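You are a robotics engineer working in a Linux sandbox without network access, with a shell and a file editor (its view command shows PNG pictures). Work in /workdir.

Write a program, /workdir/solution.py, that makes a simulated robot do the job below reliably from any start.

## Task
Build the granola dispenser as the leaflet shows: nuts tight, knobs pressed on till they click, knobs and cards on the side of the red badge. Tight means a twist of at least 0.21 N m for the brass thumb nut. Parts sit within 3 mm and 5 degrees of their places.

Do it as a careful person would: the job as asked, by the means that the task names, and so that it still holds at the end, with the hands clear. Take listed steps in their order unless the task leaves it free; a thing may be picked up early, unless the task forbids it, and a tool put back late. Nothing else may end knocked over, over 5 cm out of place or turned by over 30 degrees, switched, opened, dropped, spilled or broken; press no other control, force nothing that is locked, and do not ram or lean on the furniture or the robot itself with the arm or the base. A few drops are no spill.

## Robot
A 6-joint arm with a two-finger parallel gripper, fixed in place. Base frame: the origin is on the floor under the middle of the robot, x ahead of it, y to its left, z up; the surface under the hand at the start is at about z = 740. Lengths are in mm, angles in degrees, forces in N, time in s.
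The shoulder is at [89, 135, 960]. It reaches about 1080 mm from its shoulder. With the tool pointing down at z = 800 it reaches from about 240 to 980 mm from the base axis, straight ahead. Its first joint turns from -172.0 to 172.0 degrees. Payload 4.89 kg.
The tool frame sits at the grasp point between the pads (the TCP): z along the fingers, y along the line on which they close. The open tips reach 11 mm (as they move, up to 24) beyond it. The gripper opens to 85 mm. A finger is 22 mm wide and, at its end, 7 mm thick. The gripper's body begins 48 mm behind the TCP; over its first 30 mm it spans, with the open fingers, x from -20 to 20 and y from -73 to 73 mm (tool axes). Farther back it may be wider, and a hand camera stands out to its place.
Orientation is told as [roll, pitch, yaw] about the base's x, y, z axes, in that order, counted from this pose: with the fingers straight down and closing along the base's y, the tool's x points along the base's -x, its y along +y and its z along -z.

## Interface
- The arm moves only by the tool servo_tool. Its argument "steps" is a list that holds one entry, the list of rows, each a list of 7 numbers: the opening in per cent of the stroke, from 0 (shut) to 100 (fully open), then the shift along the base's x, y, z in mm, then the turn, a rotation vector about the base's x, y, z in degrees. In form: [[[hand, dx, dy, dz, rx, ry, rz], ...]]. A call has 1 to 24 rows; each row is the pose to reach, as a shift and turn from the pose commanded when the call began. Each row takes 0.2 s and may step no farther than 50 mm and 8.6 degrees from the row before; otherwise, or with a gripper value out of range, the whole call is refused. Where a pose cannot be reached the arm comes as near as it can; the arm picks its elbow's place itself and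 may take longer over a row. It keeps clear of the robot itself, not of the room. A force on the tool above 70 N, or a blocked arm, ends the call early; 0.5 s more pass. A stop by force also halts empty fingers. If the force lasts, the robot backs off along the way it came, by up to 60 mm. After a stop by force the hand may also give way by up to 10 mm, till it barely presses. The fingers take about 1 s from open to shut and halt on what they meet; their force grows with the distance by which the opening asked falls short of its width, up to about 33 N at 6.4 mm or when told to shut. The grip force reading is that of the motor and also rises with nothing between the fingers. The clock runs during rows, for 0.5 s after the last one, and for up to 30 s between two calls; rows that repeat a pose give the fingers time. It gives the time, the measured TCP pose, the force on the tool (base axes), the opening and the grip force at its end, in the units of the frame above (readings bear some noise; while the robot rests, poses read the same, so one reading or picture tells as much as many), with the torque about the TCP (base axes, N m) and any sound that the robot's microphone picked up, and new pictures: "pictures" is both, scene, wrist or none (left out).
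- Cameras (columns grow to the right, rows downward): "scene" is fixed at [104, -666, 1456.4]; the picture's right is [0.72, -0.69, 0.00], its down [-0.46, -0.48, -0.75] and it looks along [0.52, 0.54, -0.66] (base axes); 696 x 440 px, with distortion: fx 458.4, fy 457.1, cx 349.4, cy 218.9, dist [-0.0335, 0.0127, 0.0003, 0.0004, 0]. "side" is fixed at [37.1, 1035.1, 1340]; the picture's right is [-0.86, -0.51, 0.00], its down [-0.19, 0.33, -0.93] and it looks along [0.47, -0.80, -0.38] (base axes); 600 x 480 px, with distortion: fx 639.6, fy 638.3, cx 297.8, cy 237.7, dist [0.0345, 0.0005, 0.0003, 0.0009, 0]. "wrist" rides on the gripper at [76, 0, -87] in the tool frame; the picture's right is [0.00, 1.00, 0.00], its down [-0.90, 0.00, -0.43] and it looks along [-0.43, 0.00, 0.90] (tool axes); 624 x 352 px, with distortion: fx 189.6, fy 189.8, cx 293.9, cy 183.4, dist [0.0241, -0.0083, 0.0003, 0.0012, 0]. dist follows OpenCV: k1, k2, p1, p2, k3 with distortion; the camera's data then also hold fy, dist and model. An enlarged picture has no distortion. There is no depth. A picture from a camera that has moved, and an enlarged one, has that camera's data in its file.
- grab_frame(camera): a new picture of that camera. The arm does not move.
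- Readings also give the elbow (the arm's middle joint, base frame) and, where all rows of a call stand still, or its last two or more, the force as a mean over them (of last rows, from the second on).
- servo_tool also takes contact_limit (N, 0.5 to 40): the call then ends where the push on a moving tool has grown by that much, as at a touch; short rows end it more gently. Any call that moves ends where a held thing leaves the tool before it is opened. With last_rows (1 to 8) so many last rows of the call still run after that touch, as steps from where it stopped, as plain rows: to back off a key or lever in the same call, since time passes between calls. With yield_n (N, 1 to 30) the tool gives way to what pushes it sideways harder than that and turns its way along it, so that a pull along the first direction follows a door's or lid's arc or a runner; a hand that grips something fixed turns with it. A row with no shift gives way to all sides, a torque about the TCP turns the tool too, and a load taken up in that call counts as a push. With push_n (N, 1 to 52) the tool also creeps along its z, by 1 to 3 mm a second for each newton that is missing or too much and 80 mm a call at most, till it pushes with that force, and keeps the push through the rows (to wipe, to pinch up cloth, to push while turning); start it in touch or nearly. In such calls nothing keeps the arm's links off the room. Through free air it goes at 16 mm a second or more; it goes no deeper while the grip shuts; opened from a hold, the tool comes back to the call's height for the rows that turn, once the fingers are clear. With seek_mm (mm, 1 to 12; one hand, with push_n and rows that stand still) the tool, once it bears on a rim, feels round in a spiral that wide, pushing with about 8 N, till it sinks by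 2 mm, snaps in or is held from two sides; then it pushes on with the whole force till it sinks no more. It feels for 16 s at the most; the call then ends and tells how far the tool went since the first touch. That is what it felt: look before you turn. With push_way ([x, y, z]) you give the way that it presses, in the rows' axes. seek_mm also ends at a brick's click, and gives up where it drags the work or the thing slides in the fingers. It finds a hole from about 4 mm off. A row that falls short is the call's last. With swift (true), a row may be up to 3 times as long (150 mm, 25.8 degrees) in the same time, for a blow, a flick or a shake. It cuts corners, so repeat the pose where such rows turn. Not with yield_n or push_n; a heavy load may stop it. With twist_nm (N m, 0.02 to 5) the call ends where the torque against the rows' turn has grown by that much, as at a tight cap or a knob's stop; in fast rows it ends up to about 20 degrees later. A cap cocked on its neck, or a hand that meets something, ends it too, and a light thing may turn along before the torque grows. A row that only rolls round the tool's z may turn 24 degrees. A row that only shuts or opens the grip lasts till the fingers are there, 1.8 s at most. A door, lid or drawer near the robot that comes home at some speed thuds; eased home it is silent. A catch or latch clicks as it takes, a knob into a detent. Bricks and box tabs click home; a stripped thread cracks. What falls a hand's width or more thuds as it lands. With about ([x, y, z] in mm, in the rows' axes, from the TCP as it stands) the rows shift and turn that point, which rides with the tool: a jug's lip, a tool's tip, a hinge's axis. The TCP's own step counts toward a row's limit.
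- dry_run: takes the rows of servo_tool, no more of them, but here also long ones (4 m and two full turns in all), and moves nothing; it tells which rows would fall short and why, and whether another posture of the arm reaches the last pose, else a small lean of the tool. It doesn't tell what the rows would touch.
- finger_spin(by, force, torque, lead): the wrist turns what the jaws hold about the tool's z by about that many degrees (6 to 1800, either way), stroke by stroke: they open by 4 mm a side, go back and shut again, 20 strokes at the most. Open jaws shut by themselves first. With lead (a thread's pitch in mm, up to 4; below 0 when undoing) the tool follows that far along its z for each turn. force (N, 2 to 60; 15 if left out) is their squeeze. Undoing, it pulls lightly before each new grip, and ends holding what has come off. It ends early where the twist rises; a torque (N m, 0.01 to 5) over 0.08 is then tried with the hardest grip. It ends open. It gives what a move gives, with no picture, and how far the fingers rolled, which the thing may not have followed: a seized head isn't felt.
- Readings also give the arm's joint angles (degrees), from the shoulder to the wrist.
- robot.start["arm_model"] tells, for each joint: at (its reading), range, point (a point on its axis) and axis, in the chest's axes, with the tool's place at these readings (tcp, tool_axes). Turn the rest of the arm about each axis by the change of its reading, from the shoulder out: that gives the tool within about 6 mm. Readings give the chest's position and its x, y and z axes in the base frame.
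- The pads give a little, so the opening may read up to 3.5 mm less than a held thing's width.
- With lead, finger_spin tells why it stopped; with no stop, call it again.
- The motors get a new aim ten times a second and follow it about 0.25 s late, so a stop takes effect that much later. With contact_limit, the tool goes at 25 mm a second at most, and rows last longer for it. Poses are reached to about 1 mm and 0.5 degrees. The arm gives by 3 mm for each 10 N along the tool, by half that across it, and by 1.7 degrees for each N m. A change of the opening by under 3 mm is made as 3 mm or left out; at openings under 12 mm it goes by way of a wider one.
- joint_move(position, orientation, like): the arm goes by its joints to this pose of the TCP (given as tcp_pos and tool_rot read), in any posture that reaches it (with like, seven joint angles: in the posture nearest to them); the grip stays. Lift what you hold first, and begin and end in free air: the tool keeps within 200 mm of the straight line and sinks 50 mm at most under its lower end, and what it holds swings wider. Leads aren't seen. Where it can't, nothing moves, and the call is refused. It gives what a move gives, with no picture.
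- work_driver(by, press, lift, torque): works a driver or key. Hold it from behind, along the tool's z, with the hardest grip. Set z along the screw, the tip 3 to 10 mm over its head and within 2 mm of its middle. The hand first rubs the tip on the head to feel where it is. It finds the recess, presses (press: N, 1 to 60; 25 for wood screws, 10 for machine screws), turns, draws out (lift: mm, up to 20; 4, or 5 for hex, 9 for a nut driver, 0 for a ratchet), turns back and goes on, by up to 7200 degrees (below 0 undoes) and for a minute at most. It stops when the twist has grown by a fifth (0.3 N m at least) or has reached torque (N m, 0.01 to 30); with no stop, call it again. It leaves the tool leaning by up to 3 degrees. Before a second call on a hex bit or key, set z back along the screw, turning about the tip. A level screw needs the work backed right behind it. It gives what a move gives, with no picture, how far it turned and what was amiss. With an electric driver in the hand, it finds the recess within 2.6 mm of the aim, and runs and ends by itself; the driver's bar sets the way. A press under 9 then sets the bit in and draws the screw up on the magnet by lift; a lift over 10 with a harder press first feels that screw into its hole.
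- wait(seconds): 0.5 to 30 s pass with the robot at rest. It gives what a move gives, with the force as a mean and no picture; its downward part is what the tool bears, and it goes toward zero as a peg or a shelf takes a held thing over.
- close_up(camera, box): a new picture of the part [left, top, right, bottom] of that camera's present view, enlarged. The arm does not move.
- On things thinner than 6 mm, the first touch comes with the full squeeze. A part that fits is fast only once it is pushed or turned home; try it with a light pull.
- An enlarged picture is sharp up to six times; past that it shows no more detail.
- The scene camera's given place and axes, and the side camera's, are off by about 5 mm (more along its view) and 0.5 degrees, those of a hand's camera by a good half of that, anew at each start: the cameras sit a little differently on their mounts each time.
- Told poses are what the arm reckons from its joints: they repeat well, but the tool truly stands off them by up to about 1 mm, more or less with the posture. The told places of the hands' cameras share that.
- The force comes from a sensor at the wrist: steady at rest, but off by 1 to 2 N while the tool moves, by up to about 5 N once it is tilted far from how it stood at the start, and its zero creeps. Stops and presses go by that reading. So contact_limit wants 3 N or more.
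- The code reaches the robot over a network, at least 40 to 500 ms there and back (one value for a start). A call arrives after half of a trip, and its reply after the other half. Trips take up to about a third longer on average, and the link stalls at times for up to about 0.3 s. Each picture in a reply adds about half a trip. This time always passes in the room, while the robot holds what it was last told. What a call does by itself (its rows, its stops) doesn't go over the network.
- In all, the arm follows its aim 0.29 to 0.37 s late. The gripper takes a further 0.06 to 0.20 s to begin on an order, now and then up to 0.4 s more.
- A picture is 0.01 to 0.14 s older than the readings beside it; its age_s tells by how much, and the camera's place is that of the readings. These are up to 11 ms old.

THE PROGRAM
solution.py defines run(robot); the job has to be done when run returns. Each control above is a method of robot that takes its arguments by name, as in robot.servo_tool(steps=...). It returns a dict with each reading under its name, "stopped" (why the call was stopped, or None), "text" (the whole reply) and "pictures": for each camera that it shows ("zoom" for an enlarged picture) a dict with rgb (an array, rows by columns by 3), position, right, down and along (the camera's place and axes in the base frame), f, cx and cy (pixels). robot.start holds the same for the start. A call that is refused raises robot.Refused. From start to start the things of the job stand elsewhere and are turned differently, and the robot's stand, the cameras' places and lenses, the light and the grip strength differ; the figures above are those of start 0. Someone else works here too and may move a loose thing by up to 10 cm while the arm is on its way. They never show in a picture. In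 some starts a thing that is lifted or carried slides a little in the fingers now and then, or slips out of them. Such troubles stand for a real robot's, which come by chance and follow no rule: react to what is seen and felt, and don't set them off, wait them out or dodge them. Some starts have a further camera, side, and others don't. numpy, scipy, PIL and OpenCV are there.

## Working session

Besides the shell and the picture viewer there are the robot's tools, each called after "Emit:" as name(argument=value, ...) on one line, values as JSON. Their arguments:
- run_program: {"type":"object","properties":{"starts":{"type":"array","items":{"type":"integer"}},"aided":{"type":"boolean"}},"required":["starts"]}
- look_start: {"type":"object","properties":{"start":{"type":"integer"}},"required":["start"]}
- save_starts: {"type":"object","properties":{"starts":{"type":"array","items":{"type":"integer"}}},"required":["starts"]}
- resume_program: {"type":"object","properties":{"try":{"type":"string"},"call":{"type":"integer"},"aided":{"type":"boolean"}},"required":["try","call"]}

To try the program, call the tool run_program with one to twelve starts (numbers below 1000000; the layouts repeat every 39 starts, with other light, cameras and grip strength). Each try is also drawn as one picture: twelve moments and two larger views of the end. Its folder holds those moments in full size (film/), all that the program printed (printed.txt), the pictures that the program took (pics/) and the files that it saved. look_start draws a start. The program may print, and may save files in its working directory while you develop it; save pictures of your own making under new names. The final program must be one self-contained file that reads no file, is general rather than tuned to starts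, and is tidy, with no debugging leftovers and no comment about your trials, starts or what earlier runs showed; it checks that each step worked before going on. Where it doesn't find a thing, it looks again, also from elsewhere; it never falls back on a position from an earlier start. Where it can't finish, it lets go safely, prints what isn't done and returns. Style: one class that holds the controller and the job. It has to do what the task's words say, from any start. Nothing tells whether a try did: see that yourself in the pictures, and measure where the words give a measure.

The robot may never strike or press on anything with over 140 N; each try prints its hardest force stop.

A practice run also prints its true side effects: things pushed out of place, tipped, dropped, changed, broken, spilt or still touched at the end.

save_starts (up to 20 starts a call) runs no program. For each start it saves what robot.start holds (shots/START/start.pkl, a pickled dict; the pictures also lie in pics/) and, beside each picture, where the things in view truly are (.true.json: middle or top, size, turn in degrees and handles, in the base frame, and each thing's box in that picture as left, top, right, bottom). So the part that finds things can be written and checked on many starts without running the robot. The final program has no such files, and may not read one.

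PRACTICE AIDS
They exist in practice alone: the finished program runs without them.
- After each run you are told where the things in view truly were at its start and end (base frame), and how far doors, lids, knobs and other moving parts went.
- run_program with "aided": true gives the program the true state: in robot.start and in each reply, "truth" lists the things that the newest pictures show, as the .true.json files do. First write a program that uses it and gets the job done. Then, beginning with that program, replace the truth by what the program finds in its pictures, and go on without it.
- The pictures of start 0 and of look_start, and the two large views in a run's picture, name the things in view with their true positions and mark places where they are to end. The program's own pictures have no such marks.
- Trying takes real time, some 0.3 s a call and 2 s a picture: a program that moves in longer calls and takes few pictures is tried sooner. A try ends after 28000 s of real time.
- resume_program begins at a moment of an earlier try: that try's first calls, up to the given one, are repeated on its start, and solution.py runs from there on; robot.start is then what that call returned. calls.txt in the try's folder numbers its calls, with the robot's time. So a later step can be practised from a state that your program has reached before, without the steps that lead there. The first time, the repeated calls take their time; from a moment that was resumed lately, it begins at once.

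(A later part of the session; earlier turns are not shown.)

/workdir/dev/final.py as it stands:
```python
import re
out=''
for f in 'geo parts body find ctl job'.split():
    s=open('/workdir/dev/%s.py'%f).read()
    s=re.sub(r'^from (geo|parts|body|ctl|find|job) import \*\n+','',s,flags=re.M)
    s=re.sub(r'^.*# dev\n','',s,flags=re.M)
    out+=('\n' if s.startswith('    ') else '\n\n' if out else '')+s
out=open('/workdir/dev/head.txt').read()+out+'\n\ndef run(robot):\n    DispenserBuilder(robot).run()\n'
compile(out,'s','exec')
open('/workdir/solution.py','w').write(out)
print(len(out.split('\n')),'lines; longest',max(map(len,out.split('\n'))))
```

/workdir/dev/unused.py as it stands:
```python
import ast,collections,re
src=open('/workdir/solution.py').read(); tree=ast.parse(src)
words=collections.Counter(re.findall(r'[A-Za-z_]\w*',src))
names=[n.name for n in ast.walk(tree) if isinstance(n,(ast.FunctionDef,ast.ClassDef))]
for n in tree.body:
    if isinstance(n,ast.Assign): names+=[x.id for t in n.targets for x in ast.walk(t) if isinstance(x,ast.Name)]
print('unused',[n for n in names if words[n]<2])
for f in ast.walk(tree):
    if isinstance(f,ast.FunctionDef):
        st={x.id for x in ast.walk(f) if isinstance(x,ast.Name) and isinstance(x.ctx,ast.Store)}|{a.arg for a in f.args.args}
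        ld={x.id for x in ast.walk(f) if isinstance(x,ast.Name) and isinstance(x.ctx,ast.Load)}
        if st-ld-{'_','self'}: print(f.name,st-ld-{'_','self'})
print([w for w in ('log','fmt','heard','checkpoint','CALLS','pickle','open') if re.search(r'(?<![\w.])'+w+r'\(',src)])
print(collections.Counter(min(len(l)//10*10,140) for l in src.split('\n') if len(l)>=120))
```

View /tmp/a.png

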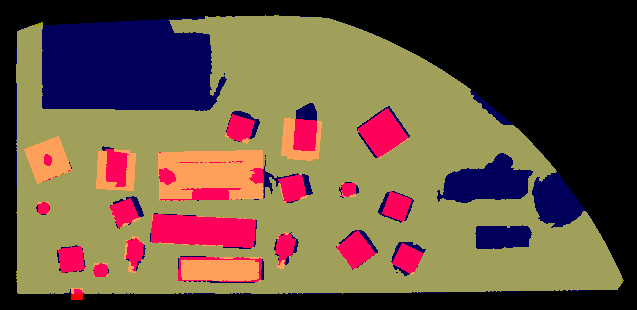

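Emit:
run_program(starts=[250,251,252,253,254,255,256,257,258,259,260,261])

```text
start 250: the program ran to its end; ended at 1965 s after 779 calls; force stops 0; side effects: none; picture: runs/059_start250/film.png
truly, at the start (base frame, mm): crumb catcher middle [661.0, -71.0, 748.0], turned -86.0 degrees; wooden bridge middle [778.0, -31.0, 745.0], turned -91.0 degrees; dispenser chute middle [807.0, 157.0, 758.0], turned 168.0 degrees; wheel housing middle [696.0, 226.0, 770.0], turned -37.0 degrees; hopper seal middle [791.0, 350.0, 747.0], turned -97.0 degrees; clear hopper middle [956.0, 158.0, 792.0], turned -82.0 degrees; hopper lid middle [929.0, 309.0, 754.0], turned -7.0 degrees; paddle wheel middle [679.0, 123.0, 759.0], turned -91.0 degrees; orange granola card middle [662.0, -458.0, 771.0], turned -91.0 degrees; dispenser chute middle [772.0, -237.0, 758.0], turned -80.0 degrees; wheel housing middle [810.0, -424.0, 770.0], turned 169.0 degrees; hopper seal middle [876.0, -581.0, 747.0], turned -173.0 degrees; clear hopper middle [903.0, -297.0, 792.0], turned -178.0 degrees; hopper lid middle [1031.0, -415.0, 754.0], turned 144.0 degrees; paddle wheel middle [677.0, -268.0, 759.0], turned -90.0 degrees; teal muesli card middle [706.0, -459.0, 771.0], turned -91.0 degrees
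truly, at the end (base frame, mm): crumb catcher middle [895.0, -50.0, 759.0], turned -90.0 degrees; wooden bridge middle [895.0, -50.0, 843.0], turned -90.0 degrees; dispenser chute middle [895.0, 2.0, 844.0], turned 90.0 degrees; wheel housing middle [894.0, 3.0, 885.0], turned -90.0 degrees; hopper seal middle [894.0, 3.0, 917.0], turned -90.0 degrees; clear hopper middle [890.0, 4.0, 964.0], turned -90.0 degrees; hopper lid middle [894.0, 3.0, 1023.0], turned 0.0 degrees; paddle wheel middle [884.0, 3.0, 888.0], turned -90.0 degrees; orange granola card middle [846.0, 4.0, 1014.0], turned -89.0 degrees; dispenser chute middle [896.0, -103.0, 844.0], turned -180.0 degrees; wheel housing middle [896.0, -103.0, 885.0], turned 90.0 degrees; hopper seal middle [895.0, -103.0, 917.0], turned -90.0 degrees; clear hopper middle [892.0, -103.0, 964.0], turned -90.0 degrees; hopper lid middle [896.0, -102.0, 1023.0], turned -180.0 degrees; paddle wheel middle [885.0, -104.0, 888.0], turned -90.0 degrees; teal muesli card middle [845.0, -102.0, 1014.0], turned -90.0 degrees
While fitting the bridge: the bridge could not be picked up.
The dispenser is built.

start 251: the program ran to its end; ended at 2045 s after 669 calls; force stops 0; side effects: none; picture: runs/059_start251/film.png
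truly, at the start (base frame, mm): crumb catcher middle [839.0, -73.0, 748.0], turned 95.0 degrees; wooden bridge middle [730.0, -109.0, 745.0], turned 89.0 degrees; dispenser chute middle [570.0, -427.0, 758.0], turned -78.0 degrees; wheel housing middle [723.0, -366.0, 770.0], turned -94.0 degrees; hopper seal middle [478.0, -535.0, 747.0], turned -94.0 degrees; clear hopper middle [547.0, -311.0, 792.0], turned 70.0 degrees; hopper lid middle [701.0, -464.0, 754.0], turned -172.0 degrees; paddle wheel middle [832.0, -292.0, 759.0], turned 76.0 degrees; orange granola card middle [838.0, 302.0, 771.0], turned 76.0 degrees; dispenser chute middle [711.0, 89.0, 758.0], turned 84.0 degrees; wheel housing middle [651.0, 212.0, 770.0], turned -41.0 degrees; hopper seal middle [712.0, 388.0, 747.0], turned -74.0 degrees; clear hopper middle [527.0, 114.0, 792.0], turned 96.0 degrees; hopper lid middle [458.0, 258.0, 754.0], turned -78.0 degrees; paddle wheel middle [811.0, 104.0, 759.0], turned 91.0 degrees; teal muesli card middle [795.0, 313.0, 771.0], turned 76.0 degrees
truly, at the end (base frame, mm): crumb catcher middle [606.0, -100.0, 759.0], turned 90.0 degrees; wooden bridge middle [606.0, -99.0, 843.0], turned 90.0 degrees; dispenser chute middle [605.0, -152.0, 844.0], turned -90.0 degrees; wheel housing middle [605.0, -152.0, 885.0], turned -90.0 degrees; hopper seal middle [605.0, -152.0, 917.0], turned -91.0 degrees; clear hopper middle [609.0, -152.0, 964.0], turned 89.0 degrees; hopper lid middle [605.0, -152.0, 1023.0], turned -90.0 degrees; paddle wheel middle [615.0, -152.0, 888.0], turned 89.0 degrees; orange granola card middle [653.0, -152.0, 1014.0], turned 89.0 degrees; dispenser chute middle [606.0, -47.0, 844.0], turned -1.0 degrees; wheel housing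 middle [606.0, -47.0, 885.0], turned -91.0 degrees; hopper seal middle [605.0, -48.0, 917.0], turned -91.0 degrees; clear hopper middle [609.0, -48.0, 964.0], turned 89.0 degrees; hopper lid middle [605.0, -47.0, 1023.0], turned -91.0 degrees; paddle wheel middle [615.0, -47.0, 888.0], turned 89.0 degrees; teal muesli card middle [654.0, -49.0, 1014.0], turned 89.0 degrees
While fitting the lid: the lid could not be picked up.
The dispenser is built.

start 252: the program ran to its end; ended at 1731 s after 644 calls; force stops 0; side effects: none; picture: runs/059_start252/film.png
truly, at the start (base frame, mm): crumb catcher middle [558.0, -43.0, 748.0], turned -96.0 degrees; wooden bridge middle [675.0, -22.0, 745.0], turned -88.0 degrees; dispenser chute middle [789.0, 426.0, 758.0], turned -169.0 degrees; wheel housing middle [687.0, 308.0, 770.0], turned -101.0 degrees; hopper seal middle [603.0, 444.0, 747.0], turned 48.0 degrees; clear hopper middle [800.0, 211.0, 792.0], turned -96.0 degrees; hopper lid middle [809.0, 330.0, 754.0], turned -91.0 degrees; paddle wheel middle [672.0, 175.0, 759.0], turned -90.0 degrees; orange granola card middle [565.0, -428.0, 771.0], turned -93.0 degrees; dispenser chute middle [708.0, -200.0, 758.0], turned -90.0 degrees; wheel housing middle [674.0, -275.0, 770.0], turned -1.0 degrees; hopper seal middle [681.0, -504.0, 747.0], turned -80.0 degrees; clear hopper middle [824.0, -262.0, 792.0], turned 148.0 degrees; hopper lid middle [803.0, -412.0, 754.0], turned 17.0 degrees; paddle wheel middle [615.0, -197.0, 759.0], turned -83.0 degrees; teal muesli card middle [609.0, -431.0, 771.0], turned -93.0 degrees
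truly, at the end (base frame, mm): crumb catcher middle [795.0, 0.0, 759.0], turned -90.0 degrees; wooden bridge middle [795.0, 0.0, 843.0], turned -90.0 degrees; dispenser chute middle [795.0, 53.0, 844.0], turned 90.0 degrees; wheel housing middle [796.0, 53.0, 885.0], turned -89.0 degrees; hopper seal middle [795.0, 53.0, 917.0], turned 1.0 degrees; clear hopper middle [791.0, 53.0, 964.0], turned -89.0 degrees; hopper lid middle [795.0, 53.0, 1023.0], turned -89.0 degrees; paddle wheel middle [785.0, 52.0, 888.0], turned -89.0 degrees; orange granola card middle [747.0, 52.0, 1014.0], turned -89.0 degrees; dispenser chute middle [795.0, -51.0, 844.0], turned -90.0 degrees; wheel housing middle [796.0, -52.0, 885.0], turned 90.0 degrees; hopper seal middle [795.0, -52.0, 917.0], turned -90.0 degrees; clear hopper middle [791.0, -52.0, 964.0], turned -90.0 degrees; hopper lid middle [795.0, -52.0, 1023.0], turned -1.0 degrees; paddle wheel middle [785.0, -51.0, 888.0], turned -90.0 degrees; teal muesli card middle [745.0, -51.0, 1014.0], turned -90.0 degrees
While fitting the hopper: the hopper could not be picked up.
The dispenser is built.

start 253: the program ran to its end; ended at 2127 s after 755 calls; force stops 0; side effects: none; picture: runs/059_start253/film.png
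truly, at the start (base frame, mm): crumb catcher middle [898.0, -101.0, 748.0], turned 93.0 degrees; wooden bridge middle [769.0, -148.0, 745.0], turned 90.0 degrees; dispenser chute middle [761.0, -441.0, 758.0], turned -158.0 degrees; wheel housing middle [784.0, -589.0, 770.0], turned 166.0 degrees; hopper seal middle [634.0, -595.0, 747.0], turned -16.0 degrees; clear hopper middle [626.0, -382.0, 792.0], turned 92.0 degrees; hopper lid middle [628.0, -493.0, 754.0], turned 89.0 degrees; paddle wheel middle [876.0, -286.0, 759.0], turned 112.0 degrees; orange granola card middle [905.0, 270.0, 771.0], turned 85.0 degrees; dispenser chute middle [691.0, 36.0, 758.0], turned 96.0 degrees; wheel housing middle [822.0, 114.0, 770.0], turned 104.0 degrees; hopper seal middle [654.0, 307.0, 747.0], turned -40.0 degrees; clear hopper middle [518.0, 81.0, 792.0], turned -81.0 degrees; hopper lid middle [678.0, 169.0, 754.0], turned -105.0 degrees; paddle wheel middle [851.0, 40.0, 759.0], turned 90.0 degrees; teal muesli card middle [861.0, 274.0, 771.0], turned 85.0 degrees
truly, at the end (base frame, mm): crumb catcher middle [655.0, -151.0, 759.0], turned 90.0 degrees; wooden bridge middle [656.0, -151.0, 843.0], turned 90.0 degrees; dispenser chute middle [655.0, -202.0, 844.0], turned 180.0 degrees; wheel housing middle [655.0, -202.0, 885.0], turned 89.0 degrees; hopper seal middle [655.0, -202.0, 917.0], turned 89.0 degrees; clear hopper middle [659.0, -202.0, 964.0], turned 90.0 degrees; hopper lid middle [655.0, -202.0, 1023.0], turned 89.0 degrees; paddle wheel middle [665.0, -202.0, 888.0], turned 89.0 degrees; orange granola card middle [703.0, -202.0, 1014.0], turned 90.0 degrees; dispenser chute middle [655.0, -98.0, 844.0], turned -1.0 degrees; wheel housing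 middle [655.0, -98.0, 885.0], turned 90.0 degrees; hopper seal middle [655.0, -98.0, 917.0], turned -91.0 degrees; clear hopper middle [659.0, -98.0, 964.0], turned 89.0 degrees; hopper lid middle [655.0, -98.0, 1023.0], turned -91.0 degrees; paddle wheel middle [666.0, -98.0, 888.0], turned 89.0 degrees; teal muesli card middle [703.0, -99.0, 1014.0], turned 90.0 degrees
While fitting the catcher: the catcher slipped out of the fingers.
While fitting the chute: the chute could not be picked up.
While fitting the knob: no clear way for the arm.
The dispenser is built.

start 254: the program ran to its end; ended at 1989 s after 795 calls; force stops 0; side effects: none; picture: runs/059_start254/film.png
truly, at the start (base frame, mm): crumb catcher middle [449.0, -190.0, 748.0], turned -138.0 degrees; wooden bridge middle [527.0, -267.0, 745.0], turned 40.0 degrees; dispenser chute middle [768.0, -2.0, 758.0], turned -38.0 degrees; wheel housing middle [851.0, -95.0, 770.0], turned -127.0 degrees; hopper seal middle [909.0, -43.0, 747.0], turned -135.0 degrees; clear hopper middle [796.0, -225.0, 792.0], turned -151.0 degrees; hopper lid middle [947.0, -138.0, 754.0], turned 139.0 degrees; paddle wheel middle [686.0, -147.0, 759.0], turned -147.0 degrees; orange granola card middle [200.0, -462.0, 771.0], turned -135.0 degrees; dispenser chute middle [256.0, -584.0, 758.0], turned 95.0 degrees; wheel housing middle [409.0, -511.0, 770.0], turned 86.0 degrees; hopper seal middle [162.0, -627.0, 747.0], turned -67.0 degrees; clear hopper middle [700.0, -627.0, 792.0], turned -46.0 degrees; hopper lid middle [378.0, -650.0, 754.0], turned 179.0 degrees; paddle wheel middle [325.0, -344.0, 759.0], turned -141.0 degrees; teal muesli card middle [231.0, -493.0, 771.0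], turned -135.0 degrees
truly, at the end (base frame, mm): crumb catcher middle [633.0, -350.0, 759.0], turned -135.0 degrees; wooden bridge middle [634.0, -350.0, 843.0], turned 45.0 degrees; dispenser chute middle [670.0, -314.0, 844.0], turned 45.0 degrees; wheel housing middle [670.0, -313.0, 885.0], turned -135.0 degrees; hopper seal middle [670.0, -313.0, 917.0], turned 135.0 degrees; clear hopper middle [667.0, -310.0, 964.0], turned -135.0 degrees; hopper lid middle [669.0, -313.0, 1023.0], turned 135.0 degrees; paddle wheel middle [662.0, -306.0, 888.0], turned -135.0 degrees; orange granola card middle [637.0, -279.0, 1014.0], turned -135.0 degrees; dispenser chute middle [597.0, -387.0, 844.0], turned 44.0 degrees; wheel housing middle [597.0, -388.0, 885.0], turned 44.0 degrees; hopper seal middle [597.0, -388.0, 917.0], turned 45.0 degrees; clear hopper middle [594.0, -386.0, 964.0], turned -135.0 degrees; hopper lid middle [596.0, -388.0, 1023.0], turned -135.0 degrees; paddle wheel middle [590.0, -381.0, 888.0], turned -137.0 degrees; teal muesli card middle [563.0, -355.0, 1014.0], turned -135.0 degrees
While fitting the chute: the chute could not be picked up.
While fitting the wheel: the wheel does not go in.
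The dispenser is built.

start 255: the program ran to its end; ended at 2469 s after 980 calls; force stops 0; side effects: none; picture: runs/059_start255/film.png
truly, at the start (base frame, mm): crumb catcher middle [454.0, -260.0, 748.0], turned 30.0 degrees; wooden bridge middle [545.0, -334.0, 745.0], turned -138.0 degrees; dispenser chute middle [738.0, -200.0, 758.0], turned -140.0 degrees; wheel housing middle [798.0, -118.0, 770.0], turned -19.0 degrees; hopper seal middle [911.0, -69.0, 747.0], turned 81.0 degrees; clear hopper middle [806.0, -293.0, 792.0], turned -118.0 degrees; hopper lid middle [903.0, -210.0, 754.0], turned -140.0 degrees; paddle wheel middle [636.0, -161.0, 759.0], turned -134.0 degrees; orange granola card middle [175.0, -569.0, 771.0], turned -141.0 degrees; dispenser chute middle [331.0, -556.0, 758.0], turned 81.0 degrees; wheel housing middle [258.0, -731.0, 770.0], turned 82.0 degrees; hopper seal middle [478.0, -583.0, 747.0], turned -101.0 degrees; clear hopper middle [641.0, -637.0, 792.0], turned -41.0 degrees; hopper lid middle [395.0, -803.0, 754.0], turned -122.0 degrees; paddle wheel middle [373.0, -441.0, 759.0], turned -115.0 degrees; teal muesli card middle [203.0, -603.0, 771.0], turned -141.0 degrees
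truly, at the end (base frame, mm): crumb catcher middle [633.0, -422.0, 759.0], turned -135.0 degrees; wooden bridge middle [633.0, -421.0, 843.0], turned 45.0 degrees; dispenser chute middle [670.0, -384.0, 844.0], turned -46.0 degrees; wheel housing middle [669.0, -384.0, 885.0], turned 44.0 degrees; hopper seal middle [669.0, -384.0, 917.0], turned 44.0 degrees; clear hopper middle [667.0, -381.0, 964.0], turned -136.0 degrees; hopper lid middle [670.0, -384.0, 1023.0], turned -136.0 degrees; paddle wheel middle [663.0, -378.0, 888.0], turned -136.0 degrees; orange granola card middle [636.0, -349.0, 1014.0], turned -136.0 degrees; dispenser chute middle [596.0, -458.0, 844.0], turned 44.0 degrees; wheel housing middle [596.0, -458.0, 885.0], turned 44.0 degrees; hopper seal middle [596.0, -457.0, 917.0], turned 134.0 degrees; clear hopper middle [593.0, -455.0, 964.0], turned -137.0 degrees; hopper lid middle [596.0, -457.0, 1023.0], turned -47.0 degrees; paddle wheel middle [590.0, -451.0, 888.0], turned -137.0 degrees; teal muesli card middle [563.0, -421.0, 1014.0], turned -137.0 degrees
While fitting the nut: the nut could not be picked up.
While fitting the nut: the nut slipped out of the fingers.
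While fitting the knob: the knob slipped out of the fingers.
While fitting the seal: the seal slipped out of the fingers.
While fitting the hopper: the hopper slipped out of the fingers.
The dispenser is built.

start 256: the program ran to its end; ended at 1672 s after 637 calls; force stops 0; side effects: none; picture: runs/059_start256/film.png
truly, at the start (base frame, mm): crumb catcher middle [580.0, -94.0, 748.0], turned -91.0 degrees; wooden bridge middle [675.0, -78.0, 745.0], turned -94.0 degrees; dispenser chute middle [567.0, 303.0, 758.0], turned -54.0 degrees; wheel housing middle [652.0, 211.0, 770.0], turned -76.0 degrees; hopper seal middle [678.0, 313.0, 747.0], turned -106.0 degrees; clear hopper middle [820.0, 108.0, 792.0], turned -101.0 degrees; hopper lid middle [855.0, 248.0, 754.0], turned 33.0 degrees; paddle wheel middle [565.0, 64.0, 759.0], turned -84.0 degrees; orange granola card middle [583.0, -369.0, 771.0], turned -113.0 degrees; dispenser chute middle [762.0, -281.0, 758.0], turned -94.0 degrees; wheel housing middle [767.0, -402.0, 770.0], turned -166.0 degrees; hopper seal middle [848.0, -569.0, 747.0], turned 163.0 degrees; clear hopper middle [992.0, -275.0, 792.0], turned -135.0 degrees; hopper lid middle [886.0, -428.0, 754.0], turned 61.0 degrees; paddle wheel middle [593.0, -276.0, 759.0], turned -84.0 degrees; teal muesli card middle [624.0, -386.0, 771.0], turned -113.0 degrees
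truly, at the end (base frame, mm): crumb catcher middle [796.0, -100.0, 759.0], turned -90.0 degrees; wooden bridge middle [795.0, -100.0, 843.0], turned -90.0 degrees; dispenser chute middle [796.0, -49.0, 844.0], turned -90.0 degrees; wheel housing middle [796.0, -48.0, 885.0], turned -90.0 degrees; hopper seal middle [795.0, -48.0, 917.0], turned -180.0 degrees; clear hopper middle [791.0, -48.0, 964.0], turned -90.0 degrees; hopper lid middle [795.0, -48.0, 1023.0], turned 0.0 degrees; paddle wheel middle [784.0, -48.0, 888.0], turned -90.0 degrees; orange granola card middle [748.0, -48.0, 1014.0], turned -90.0 degrees; dispenser chute middle [794.0, -152.0, 844.0], turned -90.0 degrees; wheel housing middle [794.0, -152.0, 885.0], turned -90.0 degrees; hopper seal middle [794.0, -152.0, 917.0], turned 180.0 degrees; clear hopper middle [790.0, -152.0, 964.0], turned -90.0 degrees; hopper lid middle [794.0, -152.0, 1023.0], turned 90.0 degrees; paddle wheel middle [783.0, -151.0, 888.0], turned -90.0 degrees; teal muesli card middle [745.0, -152.0, 1014.0], turned -91.0 degrees
While fitting the chute: the chute could not be picked up.
The dispenser is built.

start 257: the program ran to its end; ended at 3025 s after 1209 calls; force stops 0; side effects: none; picture: runs/059_start257/film.png
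truly, at the start (base frame, mm): crumb catcher middle [708.0, -23.0, 748.0], turned -88.0 degrees; wooden bridge middle [810.0, -15.0, 745.0], turned -93.0 degrees; dispenser chute middle [947.0, 447.0, 758.0], turned -65.0 degrees; wheel housing middle [869.0, 191.0, 770.0], turned -60.0 degrees; hopper seal middle [773.0, 384.0, 747.0], turned 100.0 degrees; clear hopper middle [997.0, 209.0, 792.0], turned 21.0 degrees; hopper lid middle [1015.0, 344.0, 754.0], turned -88.0 degrees; paddle wheel middle [729.0, 191.0, 759.0], turned -94.0 degrees; orange granola card middle [727.0, -334.0, 771.0], turned -84.0 degrees; dispenser chute middle [1075.0, -295.0, 758.0], turned -94.0 degrees; wheel housing middle [681.0, -460.0, 770.0], turned 91.0 degrees; hopper seal middle [860.0, -444.0, 747.0], turned 29.0 degrees; clear hopper middle [893.0, -235.0, 792.0], turned -110.0 degrees; hopper lid middle [1039.0, -414.0, 754.0], turned 122.0 degrees; paddle wheel middle [733.0, -232.0, 759.0], turned -81.0 degrees; teal muesli card middle [771.0, -330.0, 771.0], turned -84.0 degrees
truly, at the end (base frame, mm): crumb catcher middle [945.0, -1.0, 759.0], turned -90.0 degrees; wooden bridge middle [946.0, 0.0, 843.0], turned -90.0 degrees; dispenser chute middle [947.0, 52.0, 844.0], turned 180.0 degrees; wheel housing middle [946.0, 52.0, 885.0], turned -90.0 degrees; hopper seal middle [945.0, 51.0, 917.0], turned 90.0 degrees; clear hopper middle [940.0, -54.0, 964.0], turned -89.0 degrees; hopper lid middle [945.0, 51.0, 1023.0], turned -90.0 degrees; paddle wheel middle [936.0, 52.0, 888.0], turned -90.0 degrees; orange granola card middle [897.0, 51.0, 1014.0], turned -89.0 degrees; dispenser chute middle [946.0, -53.0, 844.0], turned -180.0 degrees; wheel housing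 middle [945.0, -53.0, 885.0], turned 90.0 degrees; hopper seal middle [944.0, -54.0, 917.0], turned 90.0 degrees; clear hopper middle [941.0, 51.0, 964.0], turned -90.0 degrees; hopper lid middle [944.0, -54.0, 1023.0], turned 91.0 degrees; paddle wheel middle [936.0, -53.0, 888.0], turned -90.0 degrees; teal muesli card middle [897.0, -54.0, 1014.0], turned -89.0 degrees
While fitting the nut: the nut slipped out of the fingers.
While fitting the chute: the chute slipped out of the fingers.
While fitting the chute: the chute could not be picked up.
While fitting the hopper: the hopper slipped out of the fingers.
While fitting the lid: the lid slipped out of the fingers.
While fitting the lid: the lid slipped out of the fingers.
The dispenser is built.

start 258: the program ran to its end; ended at 1760 s after 667 calls; force stops 0; side effects: none; picture: runs/059_start258/film.png
truly, at the start (base frame, mm): crumb catcher middle [520.0, -84.0, 748.0], turned -94.0 degrees; wooden bridge middle [622.0, -44.0, 745.0], turned -87.0 degrees; dispenser chute middle [538.0, 212.0, 758.0], turned -46.0 degrees; wheel housing middle [663.0, 226.0, 770.0], turned -16.0 degrees; hopper seal middle [632.0, 331.0, 747.0], turned -66.0 degrees; clear hopper middle [832.0, 167.0, 792.0], turned -87.0 degrees; hopper lid middle [823.0, 321.0, 754.0], turned -22.0 degrees; paddle wheel middle [550.0, 128.0, 759.0], turned -93.0 degrees; orange granola card middle [571.0, -391.0, 771.0], turned -103.0 degrees; dispenser chute middle [629.0, -303.0, 758.0], turned 101.0 degrees; wheel housing middle [871.0, -174.0, 770.0], turned -56.0 degrees; hopper seal middle [588.0, -512.0, 747.0], turned -39.0 degrees; clear hopper middle [816.0, -277.0, 792.0], turned -92.0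 degrees; hopper lid middle [978.0, -395.0, 754.0], turned -88.0 degrees; paddle wheel middle [524.0, -250.0, 759.0], turned -101.0 degrees; teal muesli card middle [614.0, -401.0, 771.0], turned -103.0 degrees
truly, at the end (base frame, mm): crumb catcher middle [745.0, -51.0, 759.0], turned -90.0 degrees; wooden bridge middle [745.0, -50.0, 843.0], turned -90.0 degrees; dispenser chute middle [745.0, 2.0, 844.0], turned -180.0 degrees; wheel housing middle [745.0, 2.0, 885.0], turned -89.0 degrees; hopper seal middle [745.0, 2.0, 917.0], turned -89.0 degrees; clear hopper middle [740.0, 2.0, 964.0], turned -89.0 degrees; hopper lid middle [744.0, 2.0, 1023.0], turned -90.0 degrees; paddle wheel middle [736.0, 2.0, 888.0], turned -89.0 degrees; orange granola card middle [696.0, 1.0, 1014.0], turned -89.0 degrees; dispenser chute middle [746.0, -103.0, 844.0], turned 90.0 degrees; wheel housing middle [746.0, -103.0, 885.0], turned -90.0 degrees; hopper seal middle [746.0, -103.0, 917.0], turned 0.0 degrees; clear hopper middle [742.0, -104.0, 964.0], turned -90.0 degrees; hopper lid middle [746.0, -103.0, 1023.0], turned -90.0 degrees; paddle wheel middle [737.0, -103.0, 888.0], turned -89.0 degrees; teal muesli card middle [698.0, -104.0, 1014.0], turned -90.0 degrees
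While fitting the housing: the housing could not be picked up.
The dispenser is built.

start 259: the program ran to its end; ended at 2355 s after 915 calls; force stops 0; side effects: none; picture: runs/059_start259/film.png
truly, at the start (base frame, mm): crumb catcher middle [514.0, -95.0, 748.0], turned -94.0 degrees; wooden bridge middle [625.0, -32.0, 745.0], turned -92.0 degrees; dispenser chute middle [651.0, 152.0, 758.0], turned -85.0 degrees; wheel housing middle [676.0, 238.0, 770.0], turned -107.0 degrees; hopper seal middle [624.0, 368.0, 747.0], turned -62.0 degrees; clear hopper middle [815.0, 192.0, 792.0], turned -73.0 degrees; hopper lid middle [797.0, 336.0, 754.0], turned -113.0 degrees; paddle wheel middle [529.0, 154.0, 759.0], turned -79.0 degrees; orange granola card middle [491.0, -402.0, 771.0], turned -99.0 degrees; dispenser chute middle [754.0, -235.0, 758.0], turned 89.0 degrees; wheel housing middle [632.0, -327.0, 770.0], turned 130.0 degrees; hopper seal middle [552.0, -558.0, 747.0], turned 36.0 degrees; clear hopper middle [885.0, -207.0, 792.0], turned -114.0 degrees; hopper lid middle [794.0, -374.0, 754.0], turned 55.0 degrees; paddle wheel middle [614.0, -209.0, 759.0], turned -79.0 degrees; teal muesli card middle [534.0, -409.0, 771.0], turned -99.0 degrees
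truly, at the end (base frame, mm): crumb catcher middle [745.0, -50.0, 759.0], turned -90.0 degrees; wooden bridge middle [745.0, -50.0, 843.0], turned -90.0 degrees; dispenser chute middle [744.0, 2.0, 844.0], turned -90.0 degrees; wheel housing middle [744.0, 2.0, 885.0], turned -89.0 degrees; hopper seal middle [745.0, 2.0, 917.0], turned -89.0 degrees; clear hopper middle [741.0, 2.0, 964.0], turned -89.0 degrees; hopper lid middle [745.0, 2.0, 1023.0], turned -179.0 degrees; paddle wheel middle [734.0, 3.0, 888.0], turned -89.0 degrees; orange granola card middle [697.0, 2.0, 1014.0], turned -88.0 degrees; dispenser chute middle [746.0, -102.0, 844.0], turned 90.0 degrees; wheel housing middle [746.0, -101.0, 885.0], turned 90.0 degrees; hopper seal middle [745.0, -102.0, 917.0], turned 90.0 degrees; clear hopper middle [742.0, -102.0, 964.0], turned -90.0 degrees; hopper lid middle [745.0, -102.0, 1023.0], turned 90.0 degrees; paddle wheel middle [735.0, -102.0, 888.0], turned -90.0 degrees; teal muesli card middle [697.0, -102.0, 1014.0], turned -90.0 degrees
While fitting the knob: the knob could not be picked up.
While fitting the knob: the knob slipped out of the fingers.
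While fitting the knob: the knob does not go in.
The dispenser is built.

start 260: the program ran to its end; ended at 1623 s after 635 calls; force stops 0; side effects: none; picture: runs/059_start260/film.png
truly, at the start (base frame, mm): crumb catcher middle [579.0, -122.0, 748.0], turned -91.0 degrees; wooden bridge middle [677.0, -159.0, 745.0], turned -87.0 degrees; dispenser chute middle [691.0, 124.0, 758.0], turned 178.0 degrees; wheel housing middle [604.0, 133.0, 770.0], turned -38.0 degrees; hopper seal middle [733.0, 270.0, 747.0], turned 7.0 degrees; clear hopper middle [879.0, 77.0, 792.0], turned 143.0 degrees; hopper lid middle [861.0, 226.0, 754.0], turned -31.0 degrees; paddle wheel middle [686.0, 50.0, 759.0], turned -99.0 degrees; orange granola card middle [541.0, -535.0, 771.0], turned -105.0 degrees; dispenser chute middle [788.0, -375.0, 758.0], turned 111.0 degrees; wheel housing middle [991.0, -525.0, 770.0], turned -72.0 degrees; hopper seal middle [710.0, -471.0, 747.0], turned -12.0 degrees; clear hopper middle [1015.0, -401.0, 792.0], turned -127.0 degrees; hopper lid middle [856.0, -491.0, 754.0], turned 112.0 degrees; paddle wheel middle [591.0, -340.0, 759.0], turned -87.0 degrees; teal muesli card middle [584.0, -546.0, 771.0], turned -105.0 degrees
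truly, at the end (base frame, mm): crumb catcher middle [795.0, -150.0, 759.0], turned -90.0 degrees; wooden bridge middle [795.0, -150.0, 843.0], turned -90.0 degrees; dispenser chute middle [795.0, -98.0, 844.0], turned 90.0 degrees; wheel housing middle [795.0, -99.0, 885.0], turned -90.0 degrees; hopper seal middle [795.0, -100.0, 917.0], turned 0.0 degrees; clear hopper middle [791.0, -100.0, 964.0], turned -90.0 degrees; hopper lid middle [795.0, -99.0, 1023.0], turned -90.0 degrees; paddle wheel middle [785.0, -99.0, 888.0], turned -91.0 degrees; orange granola card middle [747.0, -99.0, 1014.0], turned -90.0 degrees; dispenser chute middle [796.0, -202.0, 844.0], turned 91.0 degrees; wheel housing middle [795.0, -202.0, 885.0], turned -89.0 degrees; hopper seal middle [795.0, -202.0, 917.0], turned 91.0 degrees; clear hopper middle [791.0, -203.0, 964.0], turned -89.0 degrees; hopper lid middle [795.0, -202.0, 1023.0], turned 90.0 degrees; paddle wheel middle [785.0, -201.0, 888.0], turned -90.0 degrees; teal muesli card middle [746.0, -203.0, 1014.0], turned -90.0 degrees
The dispenser is built.

start 261: the program ran to its end; ended at 1632 s after 670 calls; force stops 0; side effects: none; picture: runs/059_start261/film.png
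truly, at the start (base frame, mm): crumb catcher middle [630.0, -7.0, 748.0], turned -92.0 degrees; wooden bridge middle [723.0, 4.0, 745.0], turned -88.0 degrees; dispenser chute middle [660.0, 367.0, 758.0], turned 176.0 degrees; wheel housing middle [780.0, 219.0, 770.0], turned 41.0 degrees; hopper seal middle [772.0, 405.0, 747.0], turned -139.0 degrees; clear hopper middle [934.0, 218.0, 792.0], turned -105.0 degrees; hopper lid middle [903.0, 354.0, 754.0], turned -147.0 degrees; paddle wheel middle [631.0, 203.0, 759.0], turned -79.0 degrees; orange granola card middle [680.0, -296.0, 771.0], turned -77.0 degrees; dispenser chute middle [769.0, -183.0, 758.0], turned -85.0 degrees; wheel housing middle [656.0, -428.0, 770.0], turned 157.0 degrees; hopper seal middle [1079.0, -228.0, 747.0], turned -48.0 degrees; clear hopper middle [922.0, -212.0, 792.0], turned 165.0 degrees; hopper lid middle [811.0, -371.0, 754.0], turned -88.0 degrees; paddle wheel middle [628.0, -189.0, 759.0], turned -94.0 degrees; teal muesli card middle [723.0, -286.0, 771.0], turned -77.0 degrees
truly, at the end (base frame, mm): crumb catcher middle [846.0, 0.0, 759.0], turned -90.0 degrees; wooden bridge middle [846.0, 0.0, 843.0], turned -90.0 degrees; dispenser chute middle [846.0, 52.0, 844.0], turned 90.0 degrees; wheel housing middle [846.0, 52.0, 885.0], turned 90.0 degrees; hopper seal middle [846.0, 51.0, 917.0], turned 180.0 degrees; clear hopper middle [841.0, -53.0, 964.0], turned -91.0 degrees; hopper lid middle [845.0, 51.0, 1023.0], turned 180.0 degrees; paddle wheel middle [836.0, 52.0, 888.0], turned -90.0 degrees; orange granola card middle [797.0, 51.0, 1014.0], turned -90.0 degrees; dispenser chute middle [846.0, -52.0, 844.0], turned 179.0 degrees; wheel housing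 middle [846.0, -53.0, 885.0], turned 89.0 degrees; hopper seal middle [845.0, -53.0, 917.0], turned -91.0 degrees; clear hopper middle [842.0, 51.0, 964.0], turned -90.0 degrees; hopper lid middle [845.0, -53.0, 1023.0], turned -90.0 degrees; paddle wheel middle [835.0, -53.0, 888.0], turned -90.0 degrees; teal muesli card middle [796.0, -53.0, 1014.0], turned -90.0 degrees
The dispenser is built.
```

```bash
cd /workdir/runs; grep -h "pressed" 059_*/log.txt | sed 's/.*pressed *\[\([^]]*\)\].*/\1/' | awk '{printf "%s ",$3}'; echo; for s in 253:"no clear" 254:"not go in" 259:"not go in"; do d=059_start${s%%:*}; echo "== $d"; n=$(grep -n "TROUBLE.*${s#*:}" $d/log.txt | head -1 | cut -d: -f1); head -n $n $d/log.txt | tac | awk '{print} /TAKE/{exit}' | tac | grep -v "stop touch\|in hand" | sed 's/  */ /g' | cut -c1-135 | awk 'NR<=14{print} {l=$0} END{print l}'; done
```

```text
1.08 1.08 0.6 0.9 0.56 0.66 0.67 1.07 0.88 1.08 0.34 0.44 0.62 1.52 0.84 0.24 0.52 1.62 1.04 1.74 1.15 1.65 1.15 1.25 
== 059_start253
 408 TAKE knob [ 837.27 -410.87 739.15] r[0. 0. 0.] lean 40 -> 60 to tilt 90 [ 698.89 -201.65] cost 24.2 width 34.5 t 1289.1
 410 measure knob moved [-0.29 1.05 0. ] r[0. 0. 0.] 0.89 #135
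 413 measure knob moved [ 0.04 -0.01 0. ] r[0. 0. 0.] 0.92 #136
 416 grip 33.6 44.0 [ 2.5 -0.9 0.9]
 417 measure knob moved [-0.37 -0.28 0. ] r[0. 0. 0.] 0.92 #137
 417 grasp off plan [ 0.12 -0.44 0.01] r[-0.12 -0.23 0. ]
 419 TROUBLE no clear way for the arm
 419 TROUBLE no clear way for the arm
== 059_start254
 315 TAKE wheel [ 332.28 -353.37 739.75] r[ -0. -0. -140.99] lean 0 -> 0 to tilt 0 [ 596.26 -387.2 ] cost 8.6 width 16 t 1024.2
 318 measure wheel moved [-0.14 0.43 0. ] r[ 0. 0. -0.01] 0.74 #107
 321 measure wheel moved [-0.02 -0.15 0. ] r[0. 0. 0.11] 0.71 #108
 324 grip 15.6 40.8 [ 1. -0.4 0.5]
 325 measure wheel moved [-4.5 -0.75 0. ] r[0. 0. 5.29] 0.53 #109
 325 grasp off plan [0.35 0.01 0.05] r[-0.15 -0.19 -5.18]
 334 short [-0.18 0.78 32.03] [ 0.55 1.28 -0.8 ]
 336 short [-0.09 0.74 26.34] [-0.57 0.7 -0.4 ]
 339 short [ 0.8 0.8 23.81] [-0.49 -0.64 -0.9 ]
 342 short [-0.16 1.2 19.32] [ 0.01 -0.71 0.2 ]
 345 short [-1.64 1.02 16.36] [-0.07 -0.35 1.2 ]
 348 short [-1.95 0.43 15.13] [-0.06 -1.49 1.8 ]
 350 short [-1.88 0.08 15.03] [ 0.21 -0.21 1.1 ]
 353 short [-1.23 -0.82 16.26] [-0.15 0.42 0.2 ]
 446 TROUBLE the wheel does not go in
== 059_start259
 429 TAKE knob [ 596.21 -166. 759.35] r[179.01 0.39 2.03] lean 60 -> 48 to tilt 90 [ 703.54 -102.98] cost 42.1 width 34.5 t 1341.5
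 432 measure knob moved [-0.5 -0.21 -0.02] r[-0.05 -0.04 2.1 ] 0.71 #146
 435 measure knob moved [-0.24 -0.33 -0.01] r[-0.05 -0.04 2.18] 0.75 #147
 438 grip 33.6 31.1 [-0.6 2.1 -1.1]
 439 measure knob moved [ 0.17 -0.02 0. ] r[-0.03 -0.02 1.2 ] 0.67 #148
 439 grasp off plan [-0.7 0.13 0.09] r[-0.89 0.21 0.71]
 449 short [ 1.1 2.03 13.8 ] [-0.29 -0.66 -0.3 ]
 452 short [ 1.54 1.91 13.52] [-3.49 -0.92 0.08]
 454 short [ 1.71 1.52 13.17] [-0.48 -1.3 -0.1 ]
 456 short [ 1.69 1.1 12.67] [-1.52 1.66 0.69]
 458 short [ 1.68 1.2 12.57] [ 0.08 0.12 -0.6 ]
 461 short [ 1.63 1.42 12.72] [-1.4 -1.87 -0.21]
 463 short [ 1.81 1.37 12.54] [-1.63 1.13 0.89]
 465 short [ 1.81 1.37 12.33] [-0.3 -1.17 0.5 ]
 614 TROUBLE the knob does not go in
```

```bash
cd /workdir/dev && ls RESUME EXP.py DROP 2>/dev/null; python3 final.py && python3 unused.py; cd /workdir; wc -l solution.py; python3 -c "import ast;ast.parse(open('solution.py').read());import solution;print('ok')"; grep -n -i "log(\|checkpoint\|pickle\|open(\|# dev\|truth\|trial\|start [0-9]" solution.py | head; grep -c "^class " solution.py; grep -n "^class \|^import\|^from" solution.py; sed -n '/def seat(/,/def screw_on/p' solution.py; tail -n 5 solution.py; md5sum solution.py
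```

```text
1993 lines; longest 148
unused ['__init__']
[]
Counter({120: 60, 130: 30, 140: 6})
1992 solution.py
ok
913:    return np.log(np.asarray(rgb, np.float32) + 8) @ np.array([[1 / 3, 1, 0], [1 / 3, -1, 1], [1 / 3, 0, -1]], np.float32)
3
7:import functools
8:import itertools
9:from types import SimpleNamespace as Record
11:import cv2
12:import numpy as np
13:from scipy.spatial.transform import Rotation
1150:class Trouble(Exception):
1154:class Impasse(Exception):
1158:class DispenserBuilder:
    def seat(self, support, place):
        """Lowers the held part into its place, nudges it toward the bay's axis so that plays don't add up, and lets go."""
        name, home, stand = self.held.kind, self.bring_home(support, place), self.built['stand', 0].T
        if name in ('housing', 'seal', 'hopper', 'lid'):
            x, y = (inverse(stand) @ home)[:2, 3]
            nudge = np.clip(0.7 * np.array([np.sign(x) * BAY_X - x, -y, 0]), -1.5, 1.5)
            self.feel(shift(stand[:3, :3] @ nudge) @ self.aim, 3)
        self.let_go()
        if name == 'seal':
            self.press_down(home)

    def press_down(self, home):
        """Presses the seal home, with the finger tips on the two walls that its soft grip may have left standing high."""
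        tips = max((home @ pose(z=10, yaw=yaw) @ hand_on(self.plan.way, 0) for yaw in (90, -90)),
                   key=lambda hand: hand[:3, 0] @ pose(yaw=self.heading)[:3, 0])
        self.travel(shift(Z * 15) @ tips, 44)
        self.feel(shift(Z * -8) @ tips, 14)
        self.line(shift(Z * 60) @ tips)

    def screw_on(self, support, place):
        print('Not done: ' + ', '.join(undone) + '.' if undone else 'The dispenser is built.')


def run(robot):
    DispenserBuilder(robot).run()
1d99a1be6df1008c6b486a7f1e4cc324  solution.py
```

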